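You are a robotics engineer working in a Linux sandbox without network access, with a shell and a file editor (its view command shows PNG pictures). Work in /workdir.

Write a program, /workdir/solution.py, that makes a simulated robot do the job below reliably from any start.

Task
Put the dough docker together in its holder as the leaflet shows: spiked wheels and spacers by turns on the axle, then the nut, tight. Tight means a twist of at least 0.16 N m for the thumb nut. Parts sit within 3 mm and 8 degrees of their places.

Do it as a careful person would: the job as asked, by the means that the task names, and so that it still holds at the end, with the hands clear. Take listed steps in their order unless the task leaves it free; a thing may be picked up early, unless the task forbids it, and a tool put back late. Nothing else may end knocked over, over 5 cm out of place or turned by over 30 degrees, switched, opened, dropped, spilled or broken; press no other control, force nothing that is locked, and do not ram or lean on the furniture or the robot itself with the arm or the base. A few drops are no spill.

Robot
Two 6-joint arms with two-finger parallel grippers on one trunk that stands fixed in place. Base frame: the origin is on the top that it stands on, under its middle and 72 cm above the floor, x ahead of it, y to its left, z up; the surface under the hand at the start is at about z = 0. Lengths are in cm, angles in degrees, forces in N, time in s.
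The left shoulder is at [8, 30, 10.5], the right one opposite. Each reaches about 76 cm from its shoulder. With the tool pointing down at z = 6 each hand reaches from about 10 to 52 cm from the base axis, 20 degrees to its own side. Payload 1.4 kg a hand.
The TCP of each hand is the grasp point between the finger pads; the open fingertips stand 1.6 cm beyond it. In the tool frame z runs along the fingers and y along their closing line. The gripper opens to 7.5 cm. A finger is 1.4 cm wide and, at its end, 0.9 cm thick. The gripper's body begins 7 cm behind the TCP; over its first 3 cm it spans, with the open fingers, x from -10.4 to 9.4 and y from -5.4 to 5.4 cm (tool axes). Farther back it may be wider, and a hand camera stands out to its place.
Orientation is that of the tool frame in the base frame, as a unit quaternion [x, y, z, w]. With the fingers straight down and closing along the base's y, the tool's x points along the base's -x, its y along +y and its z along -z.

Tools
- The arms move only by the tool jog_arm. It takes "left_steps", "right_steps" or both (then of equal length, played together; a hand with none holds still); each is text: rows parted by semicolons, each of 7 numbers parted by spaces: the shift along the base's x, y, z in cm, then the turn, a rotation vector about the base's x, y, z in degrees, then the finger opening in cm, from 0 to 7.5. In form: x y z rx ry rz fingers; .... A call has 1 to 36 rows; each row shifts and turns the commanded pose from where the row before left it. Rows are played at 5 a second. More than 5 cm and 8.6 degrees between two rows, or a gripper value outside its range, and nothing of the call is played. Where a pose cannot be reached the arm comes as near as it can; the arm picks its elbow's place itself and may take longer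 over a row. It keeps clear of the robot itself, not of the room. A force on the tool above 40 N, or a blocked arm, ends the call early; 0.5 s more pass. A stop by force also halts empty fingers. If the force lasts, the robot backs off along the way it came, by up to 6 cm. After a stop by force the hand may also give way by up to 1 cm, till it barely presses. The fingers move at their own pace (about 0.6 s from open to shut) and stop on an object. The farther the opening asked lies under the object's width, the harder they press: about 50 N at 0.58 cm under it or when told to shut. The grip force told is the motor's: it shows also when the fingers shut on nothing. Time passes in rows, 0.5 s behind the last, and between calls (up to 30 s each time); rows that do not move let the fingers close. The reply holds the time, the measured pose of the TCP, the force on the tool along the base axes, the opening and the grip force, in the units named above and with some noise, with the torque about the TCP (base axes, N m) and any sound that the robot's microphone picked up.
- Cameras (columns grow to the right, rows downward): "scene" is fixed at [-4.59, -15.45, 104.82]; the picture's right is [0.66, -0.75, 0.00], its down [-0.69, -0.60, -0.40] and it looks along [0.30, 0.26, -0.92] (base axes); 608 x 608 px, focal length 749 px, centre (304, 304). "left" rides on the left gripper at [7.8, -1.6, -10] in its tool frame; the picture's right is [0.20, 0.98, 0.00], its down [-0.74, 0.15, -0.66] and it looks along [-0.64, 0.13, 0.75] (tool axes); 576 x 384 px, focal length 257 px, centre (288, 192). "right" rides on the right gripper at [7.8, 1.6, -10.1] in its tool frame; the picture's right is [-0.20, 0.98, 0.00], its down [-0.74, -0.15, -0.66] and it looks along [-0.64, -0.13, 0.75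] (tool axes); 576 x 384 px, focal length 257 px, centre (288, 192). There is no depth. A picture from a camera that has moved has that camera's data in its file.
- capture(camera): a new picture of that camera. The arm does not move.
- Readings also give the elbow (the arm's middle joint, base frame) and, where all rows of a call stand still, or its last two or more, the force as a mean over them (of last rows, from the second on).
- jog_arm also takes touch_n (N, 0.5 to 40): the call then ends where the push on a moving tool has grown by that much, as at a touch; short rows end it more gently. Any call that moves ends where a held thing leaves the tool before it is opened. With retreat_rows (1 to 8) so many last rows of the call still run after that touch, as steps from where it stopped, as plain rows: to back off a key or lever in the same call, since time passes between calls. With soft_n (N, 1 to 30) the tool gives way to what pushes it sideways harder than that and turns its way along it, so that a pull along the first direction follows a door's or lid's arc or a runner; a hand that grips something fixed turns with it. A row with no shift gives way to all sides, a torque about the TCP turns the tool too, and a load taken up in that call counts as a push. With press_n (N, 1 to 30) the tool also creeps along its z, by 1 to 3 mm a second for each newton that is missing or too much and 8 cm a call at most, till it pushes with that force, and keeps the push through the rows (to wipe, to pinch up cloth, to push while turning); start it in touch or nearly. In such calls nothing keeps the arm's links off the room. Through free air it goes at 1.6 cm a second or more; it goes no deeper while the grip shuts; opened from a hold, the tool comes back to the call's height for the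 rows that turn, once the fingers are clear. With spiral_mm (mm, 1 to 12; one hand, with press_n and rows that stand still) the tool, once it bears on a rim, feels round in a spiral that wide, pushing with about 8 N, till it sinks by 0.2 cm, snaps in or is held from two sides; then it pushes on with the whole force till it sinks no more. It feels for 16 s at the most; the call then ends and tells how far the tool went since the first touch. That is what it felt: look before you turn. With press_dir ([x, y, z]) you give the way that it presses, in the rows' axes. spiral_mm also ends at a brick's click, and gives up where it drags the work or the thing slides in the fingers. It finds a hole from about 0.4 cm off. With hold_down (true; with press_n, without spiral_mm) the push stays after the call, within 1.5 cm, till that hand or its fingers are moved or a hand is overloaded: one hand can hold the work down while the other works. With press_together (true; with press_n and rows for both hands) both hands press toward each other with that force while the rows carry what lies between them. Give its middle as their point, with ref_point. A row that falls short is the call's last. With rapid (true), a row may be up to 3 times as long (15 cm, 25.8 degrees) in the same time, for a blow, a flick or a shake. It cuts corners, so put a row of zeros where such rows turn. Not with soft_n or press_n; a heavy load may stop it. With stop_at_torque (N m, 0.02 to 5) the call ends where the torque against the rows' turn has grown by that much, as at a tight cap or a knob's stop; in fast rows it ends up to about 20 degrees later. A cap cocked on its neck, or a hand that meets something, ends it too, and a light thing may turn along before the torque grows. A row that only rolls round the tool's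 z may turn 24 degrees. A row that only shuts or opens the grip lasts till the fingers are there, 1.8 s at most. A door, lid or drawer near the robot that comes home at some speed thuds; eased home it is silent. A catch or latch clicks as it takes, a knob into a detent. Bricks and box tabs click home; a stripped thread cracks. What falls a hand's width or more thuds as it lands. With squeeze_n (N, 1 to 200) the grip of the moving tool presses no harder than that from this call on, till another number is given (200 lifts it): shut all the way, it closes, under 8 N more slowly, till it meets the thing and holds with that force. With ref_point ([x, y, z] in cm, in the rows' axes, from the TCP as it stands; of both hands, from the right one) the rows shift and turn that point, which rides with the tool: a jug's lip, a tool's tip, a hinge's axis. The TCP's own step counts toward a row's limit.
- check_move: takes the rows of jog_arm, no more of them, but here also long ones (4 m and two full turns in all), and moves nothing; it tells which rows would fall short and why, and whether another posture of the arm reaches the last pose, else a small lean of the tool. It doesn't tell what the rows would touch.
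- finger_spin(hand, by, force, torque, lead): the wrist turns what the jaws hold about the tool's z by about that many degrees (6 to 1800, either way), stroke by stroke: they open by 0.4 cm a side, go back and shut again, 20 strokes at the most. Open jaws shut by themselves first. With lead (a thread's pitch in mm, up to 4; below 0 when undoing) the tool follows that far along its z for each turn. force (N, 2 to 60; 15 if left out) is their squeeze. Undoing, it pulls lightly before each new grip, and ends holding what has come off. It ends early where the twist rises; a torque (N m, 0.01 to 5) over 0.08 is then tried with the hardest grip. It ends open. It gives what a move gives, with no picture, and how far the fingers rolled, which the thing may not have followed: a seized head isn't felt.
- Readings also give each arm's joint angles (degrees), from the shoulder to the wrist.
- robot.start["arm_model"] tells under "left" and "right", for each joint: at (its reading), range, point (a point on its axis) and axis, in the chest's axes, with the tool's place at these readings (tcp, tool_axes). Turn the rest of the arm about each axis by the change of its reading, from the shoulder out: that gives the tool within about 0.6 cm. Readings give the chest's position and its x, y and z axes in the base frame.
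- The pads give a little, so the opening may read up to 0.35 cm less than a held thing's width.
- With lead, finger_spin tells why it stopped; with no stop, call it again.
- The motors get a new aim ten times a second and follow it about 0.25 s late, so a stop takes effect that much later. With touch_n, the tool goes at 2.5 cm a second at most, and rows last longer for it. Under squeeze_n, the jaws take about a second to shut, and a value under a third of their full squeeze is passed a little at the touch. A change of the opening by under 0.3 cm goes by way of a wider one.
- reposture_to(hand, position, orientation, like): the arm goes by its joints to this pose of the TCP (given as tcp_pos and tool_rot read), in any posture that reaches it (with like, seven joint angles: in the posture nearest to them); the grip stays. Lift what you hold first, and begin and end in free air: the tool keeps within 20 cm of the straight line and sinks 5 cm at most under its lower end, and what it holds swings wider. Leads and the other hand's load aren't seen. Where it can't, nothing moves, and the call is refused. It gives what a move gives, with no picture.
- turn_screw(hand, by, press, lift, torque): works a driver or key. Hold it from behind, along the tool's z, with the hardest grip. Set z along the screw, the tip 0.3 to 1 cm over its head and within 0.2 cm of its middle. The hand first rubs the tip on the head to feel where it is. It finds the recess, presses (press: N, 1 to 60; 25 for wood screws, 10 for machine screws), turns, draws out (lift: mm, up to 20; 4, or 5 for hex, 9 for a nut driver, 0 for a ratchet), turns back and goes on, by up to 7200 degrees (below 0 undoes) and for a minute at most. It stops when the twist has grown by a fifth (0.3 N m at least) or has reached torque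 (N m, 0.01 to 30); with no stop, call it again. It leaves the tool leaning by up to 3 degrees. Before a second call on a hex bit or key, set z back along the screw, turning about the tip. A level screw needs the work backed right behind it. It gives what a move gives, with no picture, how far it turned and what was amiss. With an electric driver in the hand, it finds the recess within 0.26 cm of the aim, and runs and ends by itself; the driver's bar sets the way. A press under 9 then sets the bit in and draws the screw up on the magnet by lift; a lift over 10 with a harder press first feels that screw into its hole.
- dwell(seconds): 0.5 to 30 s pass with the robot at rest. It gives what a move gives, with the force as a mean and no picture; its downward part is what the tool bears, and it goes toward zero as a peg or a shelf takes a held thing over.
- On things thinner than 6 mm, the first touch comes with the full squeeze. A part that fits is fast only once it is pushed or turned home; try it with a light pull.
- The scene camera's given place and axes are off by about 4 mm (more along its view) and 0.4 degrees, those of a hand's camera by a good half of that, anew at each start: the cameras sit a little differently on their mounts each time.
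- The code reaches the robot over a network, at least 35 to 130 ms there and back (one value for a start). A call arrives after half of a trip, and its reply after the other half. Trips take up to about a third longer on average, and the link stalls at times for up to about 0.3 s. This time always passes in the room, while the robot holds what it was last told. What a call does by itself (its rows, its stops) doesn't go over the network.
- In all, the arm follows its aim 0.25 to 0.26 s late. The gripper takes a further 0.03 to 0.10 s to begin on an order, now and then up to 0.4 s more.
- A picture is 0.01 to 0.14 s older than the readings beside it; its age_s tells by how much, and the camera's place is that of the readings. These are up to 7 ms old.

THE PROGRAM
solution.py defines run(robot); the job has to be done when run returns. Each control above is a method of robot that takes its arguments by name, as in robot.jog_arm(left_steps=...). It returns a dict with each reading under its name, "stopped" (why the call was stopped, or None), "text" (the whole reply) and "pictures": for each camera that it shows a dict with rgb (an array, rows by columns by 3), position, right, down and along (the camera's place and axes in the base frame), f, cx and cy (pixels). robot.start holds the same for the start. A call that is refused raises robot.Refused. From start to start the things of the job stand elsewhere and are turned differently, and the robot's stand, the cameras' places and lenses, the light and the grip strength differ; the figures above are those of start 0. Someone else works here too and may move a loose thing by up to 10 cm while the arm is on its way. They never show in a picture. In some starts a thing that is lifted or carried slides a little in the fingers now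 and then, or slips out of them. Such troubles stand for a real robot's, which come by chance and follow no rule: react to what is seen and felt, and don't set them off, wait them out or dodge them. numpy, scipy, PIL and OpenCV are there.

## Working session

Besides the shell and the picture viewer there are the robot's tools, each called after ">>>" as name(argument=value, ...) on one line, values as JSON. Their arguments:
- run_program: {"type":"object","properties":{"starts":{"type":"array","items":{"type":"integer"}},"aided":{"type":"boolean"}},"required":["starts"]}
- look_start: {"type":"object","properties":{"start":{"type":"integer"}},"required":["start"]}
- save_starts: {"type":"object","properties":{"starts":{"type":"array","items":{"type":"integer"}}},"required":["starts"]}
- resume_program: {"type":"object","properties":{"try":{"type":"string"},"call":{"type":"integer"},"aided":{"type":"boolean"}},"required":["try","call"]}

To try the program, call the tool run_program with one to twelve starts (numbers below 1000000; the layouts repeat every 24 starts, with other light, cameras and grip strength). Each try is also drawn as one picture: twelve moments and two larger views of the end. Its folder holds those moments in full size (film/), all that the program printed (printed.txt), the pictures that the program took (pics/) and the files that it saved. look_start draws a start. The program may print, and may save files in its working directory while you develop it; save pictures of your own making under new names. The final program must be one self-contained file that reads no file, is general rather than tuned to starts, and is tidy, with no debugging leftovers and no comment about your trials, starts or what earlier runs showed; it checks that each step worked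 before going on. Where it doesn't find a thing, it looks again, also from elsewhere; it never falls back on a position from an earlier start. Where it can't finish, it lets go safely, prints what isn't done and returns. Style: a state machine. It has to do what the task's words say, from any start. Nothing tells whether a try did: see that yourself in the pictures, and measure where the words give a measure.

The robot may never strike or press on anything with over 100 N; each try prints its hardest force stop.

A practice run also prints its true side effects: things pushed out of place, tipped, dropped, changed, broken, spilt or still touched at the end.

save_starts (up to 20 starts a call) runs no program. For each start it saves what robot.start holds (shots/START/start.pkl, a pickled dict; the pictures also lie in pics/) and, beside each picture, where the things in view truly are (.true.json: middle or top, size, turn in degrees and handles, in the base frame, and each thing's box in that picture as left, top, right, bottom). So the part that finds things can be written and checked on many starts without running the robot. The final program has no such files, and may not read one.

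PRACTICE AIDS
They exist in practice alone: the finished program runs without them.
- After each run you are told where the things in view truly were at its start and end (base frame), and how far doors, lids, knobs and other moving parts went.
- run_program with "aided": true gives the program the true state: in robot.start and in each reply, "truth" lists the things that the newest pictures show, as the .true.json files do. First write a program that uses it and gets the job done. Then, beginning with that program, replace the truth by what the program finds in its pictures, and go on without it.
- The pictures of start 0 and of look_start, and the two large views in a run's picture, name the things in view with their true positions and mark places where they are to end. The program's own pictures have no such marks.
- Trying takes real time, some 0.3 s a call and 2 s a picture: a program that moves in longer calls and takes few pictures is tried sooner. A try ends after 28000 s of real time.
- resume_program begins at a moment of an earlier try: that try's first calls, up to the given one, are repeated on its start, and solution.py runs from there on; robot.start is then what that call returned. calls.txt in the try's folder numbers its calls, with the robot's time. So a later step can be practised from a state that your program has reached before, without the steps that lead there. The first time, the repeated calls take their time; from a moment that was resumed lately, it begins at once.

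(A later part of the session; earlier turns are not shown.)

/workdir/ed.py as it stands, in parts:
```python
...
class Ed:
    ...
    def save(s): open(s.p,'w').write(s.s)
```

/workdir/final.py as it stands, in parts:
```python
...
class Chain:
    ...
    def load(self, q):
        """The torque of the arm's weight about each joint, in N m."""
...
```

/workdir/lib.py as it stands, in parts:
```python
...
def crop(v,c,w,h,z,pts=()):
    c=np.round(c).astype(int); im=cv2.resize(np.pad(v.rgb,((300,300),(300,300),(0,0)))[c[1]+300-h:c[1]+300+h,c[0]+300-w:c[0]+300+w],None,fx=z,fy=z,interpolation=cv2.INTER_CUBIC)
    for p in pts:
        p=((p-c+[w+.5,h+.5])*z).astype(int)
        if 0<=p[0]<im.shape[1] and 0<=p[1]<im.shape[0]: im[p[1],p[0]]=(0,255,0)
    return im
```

View /workdir/v/ends.png

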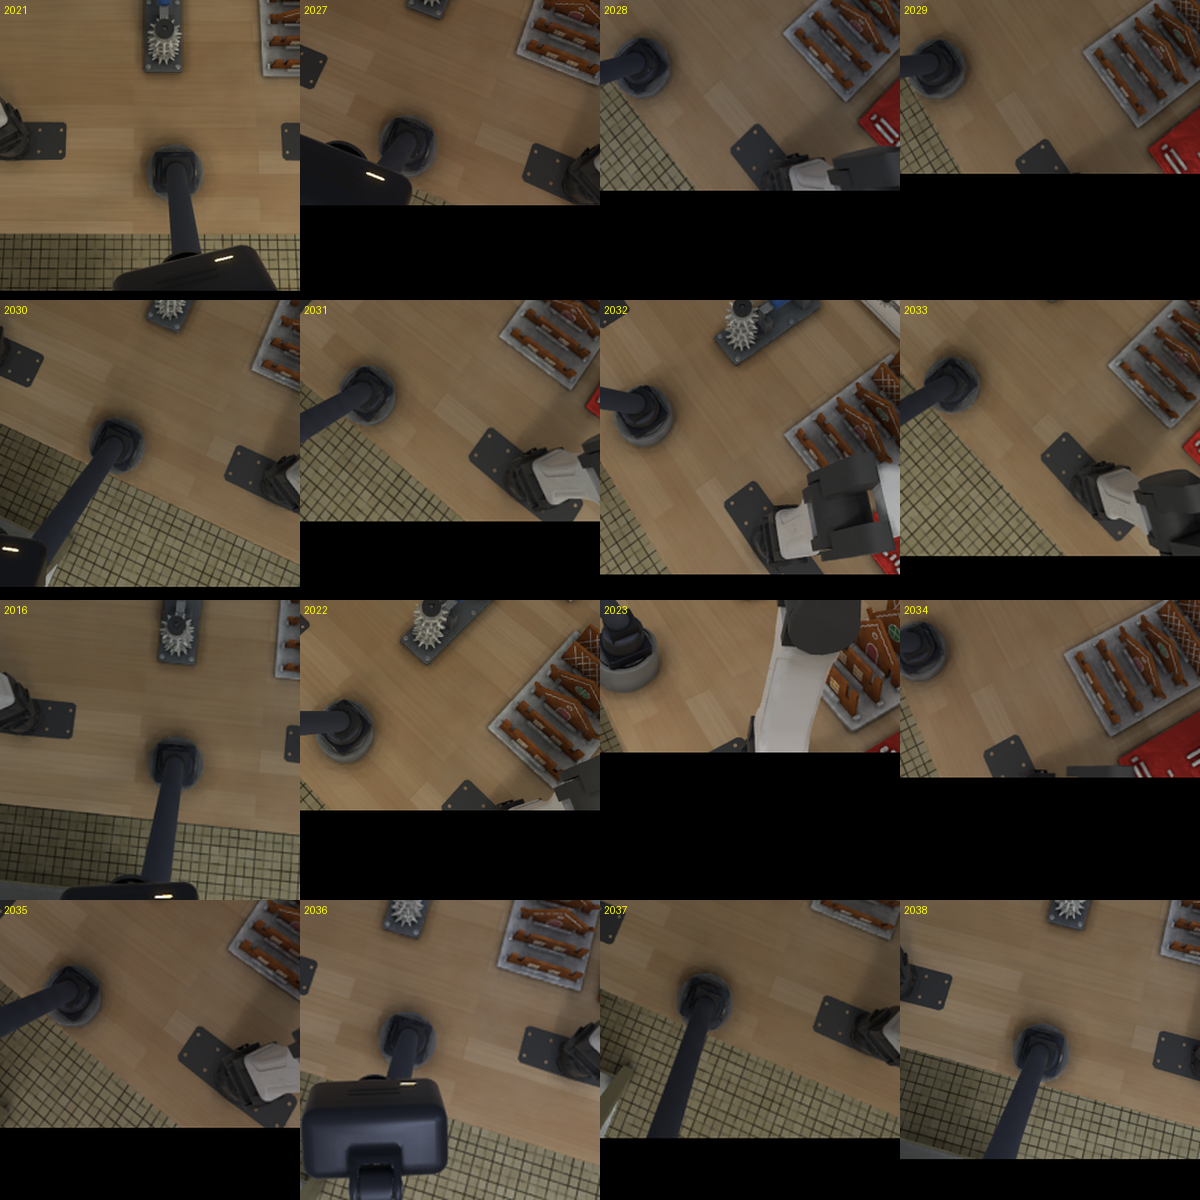

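```bash
cd /workdir; python - <<'EOF'
import glob, json, numpy as np
from PIL import Image, ImageDraw
tiles=[]
for d in sorted(glob.glob('runs/04[56]_*')):
    f=sorted(glob.glob(d+'/film/*.png'))[-1]; im=Image.open(f).convert('RGB')
    c=json.load(open(sorted(glob.glob(d+'/pics/*scene.json'))[0]))
    R=np.array([c['right'],c['down'],c['along']]); p=R@(np.array([25.5,4.5,8])-np.array(c['position']))
    s=min(640/(2*c['cx']),400/(2*c['cy'])); u=320+s*c['f']*p[0]/p[2]; v=200+s*c['f']*p[1]/p[2]; r=s*c['f']/p[2]*17
    t=im.crop([int(u-r),int(v-r),int(u+r),int(v+r)]).resize((280,280),Image.LANCZOS)
    ImageDraw.Draw(t).text((4,4),d[-4:],fill=(255,255,0)); tiles.append(np.array(t))
Image.fromarray(np.vstack([np.hstack(tiles[i:i+4]) for i in range(0,16,4)])).save('v/ends.png')
EOF
for s in 2016 2034; do ls runs/046_start$s/pics/*.png | xargs -n1 basename | sed 's/.png//; s/_left/L/; s/_right/R/; s/_scene/S/' | tr '\n' ' '; echo; grep -v "jog_arm$\|capture$\|check_move$" runs/046_start$s/calls.txt | cut -c1-150 | head; done
```

```text
000L 000R 000S 004S 008L 011L 015L 019L 023L 027L 031L 035L 038L 044R 048R 051R 055R 059R 063R 067R 071R 074R 079L 082L 085L 089L 095L 100R 103R 107R 111R 114R 120R 125L 127L 131L 134L 140L 145R 147R 150R 153S 157R 160R 165R 168R 174R 177R 180R 184R 187R 189R 195R 202R 204R 208R 211R 218R 222L 225L 228L 231L 239L 242L 244L 249L 254L 256S 259L 261L 265L 271L 273S 276L 278L 281L 285L 291L 296R 298R 306R 310R 312R 315R 318R 322R 328R 332L 334L 337L 341L 348L 352R 355R 361R 364R 367R 369R 372R 377R 381R 385R 390R 394R 398R 403R 407R 411R 416R 420R 424R 428R 433R 437R 441R 446R 450R 
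000L 000R 000S 004S 008L 012L 015L 019L 023L 027L 031L 035L 038L 043R 047R 051R 055R 059R 063R 067R 071R 074R 079L 082L 085L 088S 092L 094L 099L 102L 107L 113L 118R 120R 124R 128R 134R 139L 141L 145L 149L 151L 156L 161R 163R 166R 170R 176R 196R 198R 207R 212L 214L 218L 222L 225L 230L 234L 236L 239L 242L 248L 252R 255R 260R 263R 266R 273R 276R 278R 285R 288R 294R 299L 301L 304L 309L 311S 314L 316L 319L 322L 329L 332L 334L 342L 345L 347L 352L 355L 362L 365L 369L 373L 378L 382L 386L 391L 395L 399L 404L 408L 412L 417L 421L 425L 429L 434L 438L 442L 
```

View /workdir/v/ends.png

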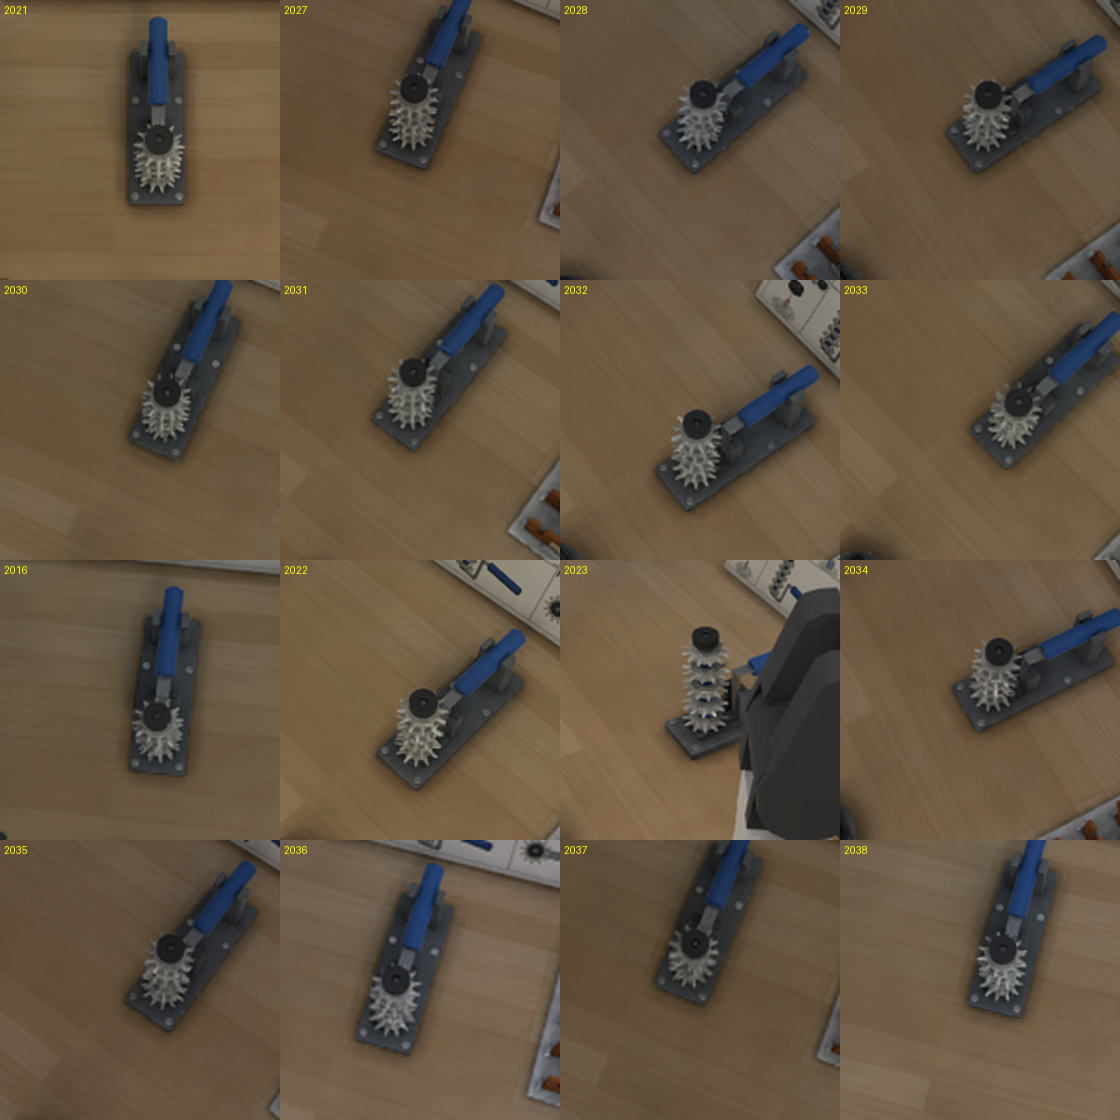

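```bash
cd /workdir; python - <<'EOF'
import numpy as np
from PIL import Image, ImageDraw
L=[('2016',n) for n in '165_right 168_right 174_right 244_left 249_left 256_scene 265_left 271_left 273_scene'.split()]+[('2034',n) for n in '304_left 309_left 311_scene'.split()]
T=[]
for s,n in L:
    im=Image.open(f'runs/046_start{s}/pics/{n}.png').convert('RGB')
    if 'scene' in n: w,h=im.size; im=im.crop((0,h//2-w//3-40,w,h//2+w//3-40))
    im=im.resize((450,300)); ImageDraw.Draw(im).text((4,4),s+' '+n,fill=(255,255,0)); T.append(np.array(im))
Image.fromarray(np.vstack([np.hstack(T[i:i+3]) for i in range(0,12,3)])).save('v/slips.png')
EOF
cmp solution.py runs/046_start2016/solution.py && cmp solution.py final_045.py && echo same; grep -n "open(\|pickle\|import " solution.py
```

```text
same
5:from contextlib import suppress
6:from dataclasses import dataclass
7:from enum import Enum, auto
9:import cv2
10:import numpy as np
11:from scipy import ndimage
12:from scipy.spatial.transform import Rotation
```

View /workdir/v/slips.png

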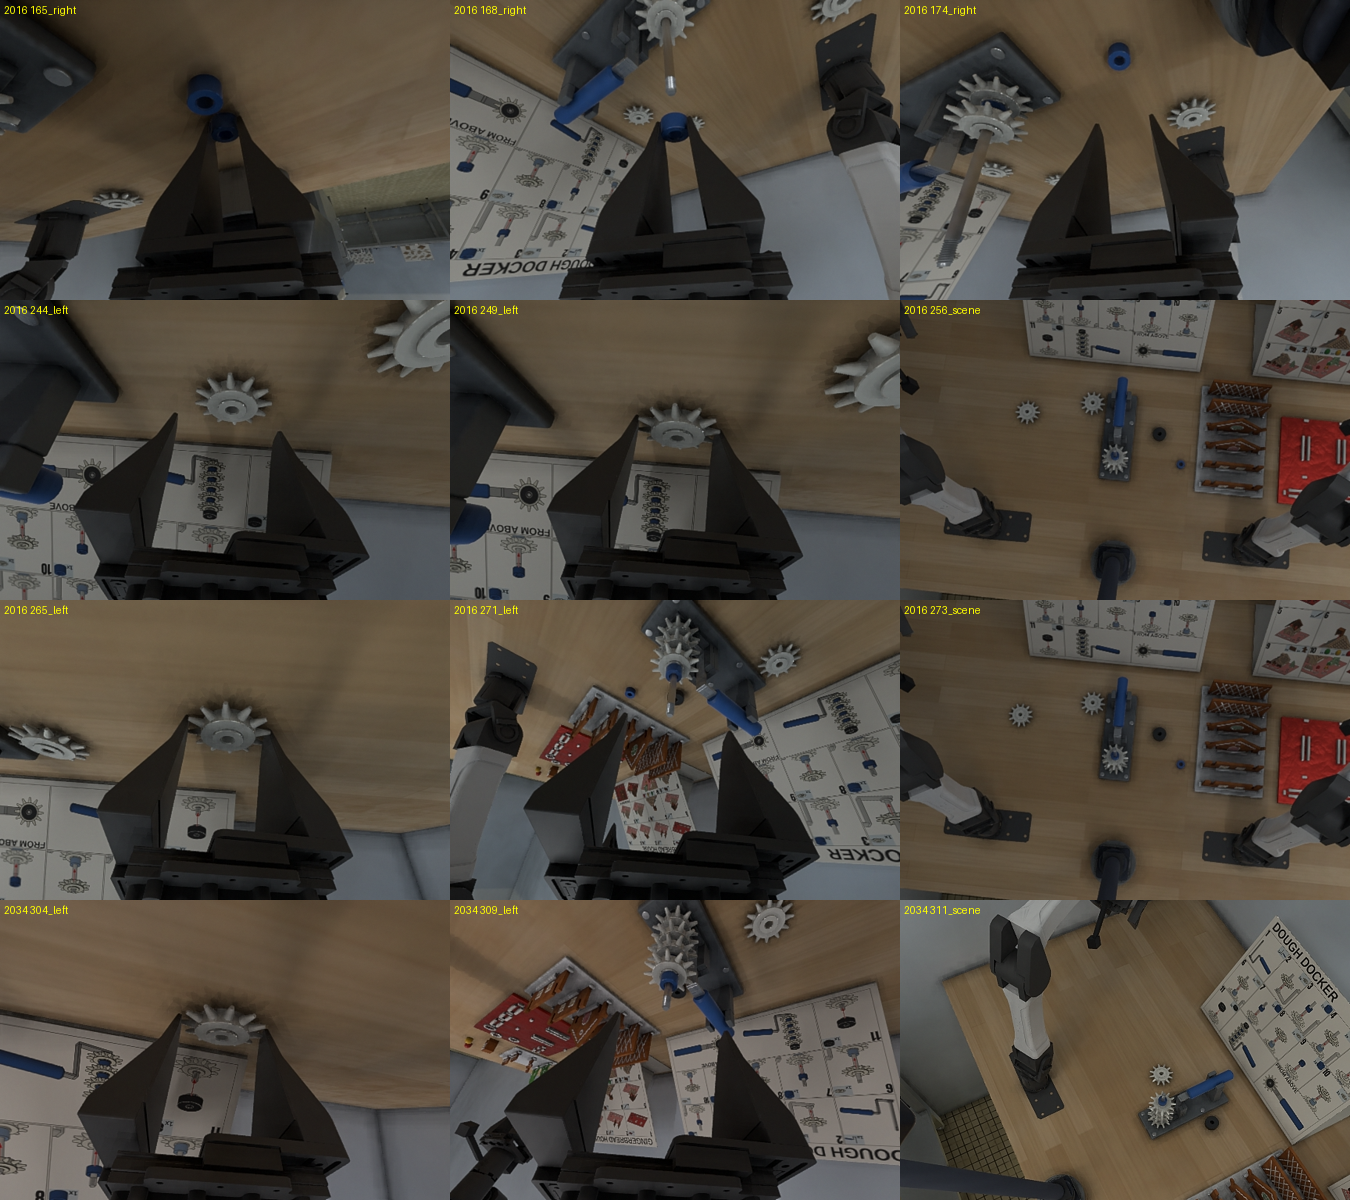

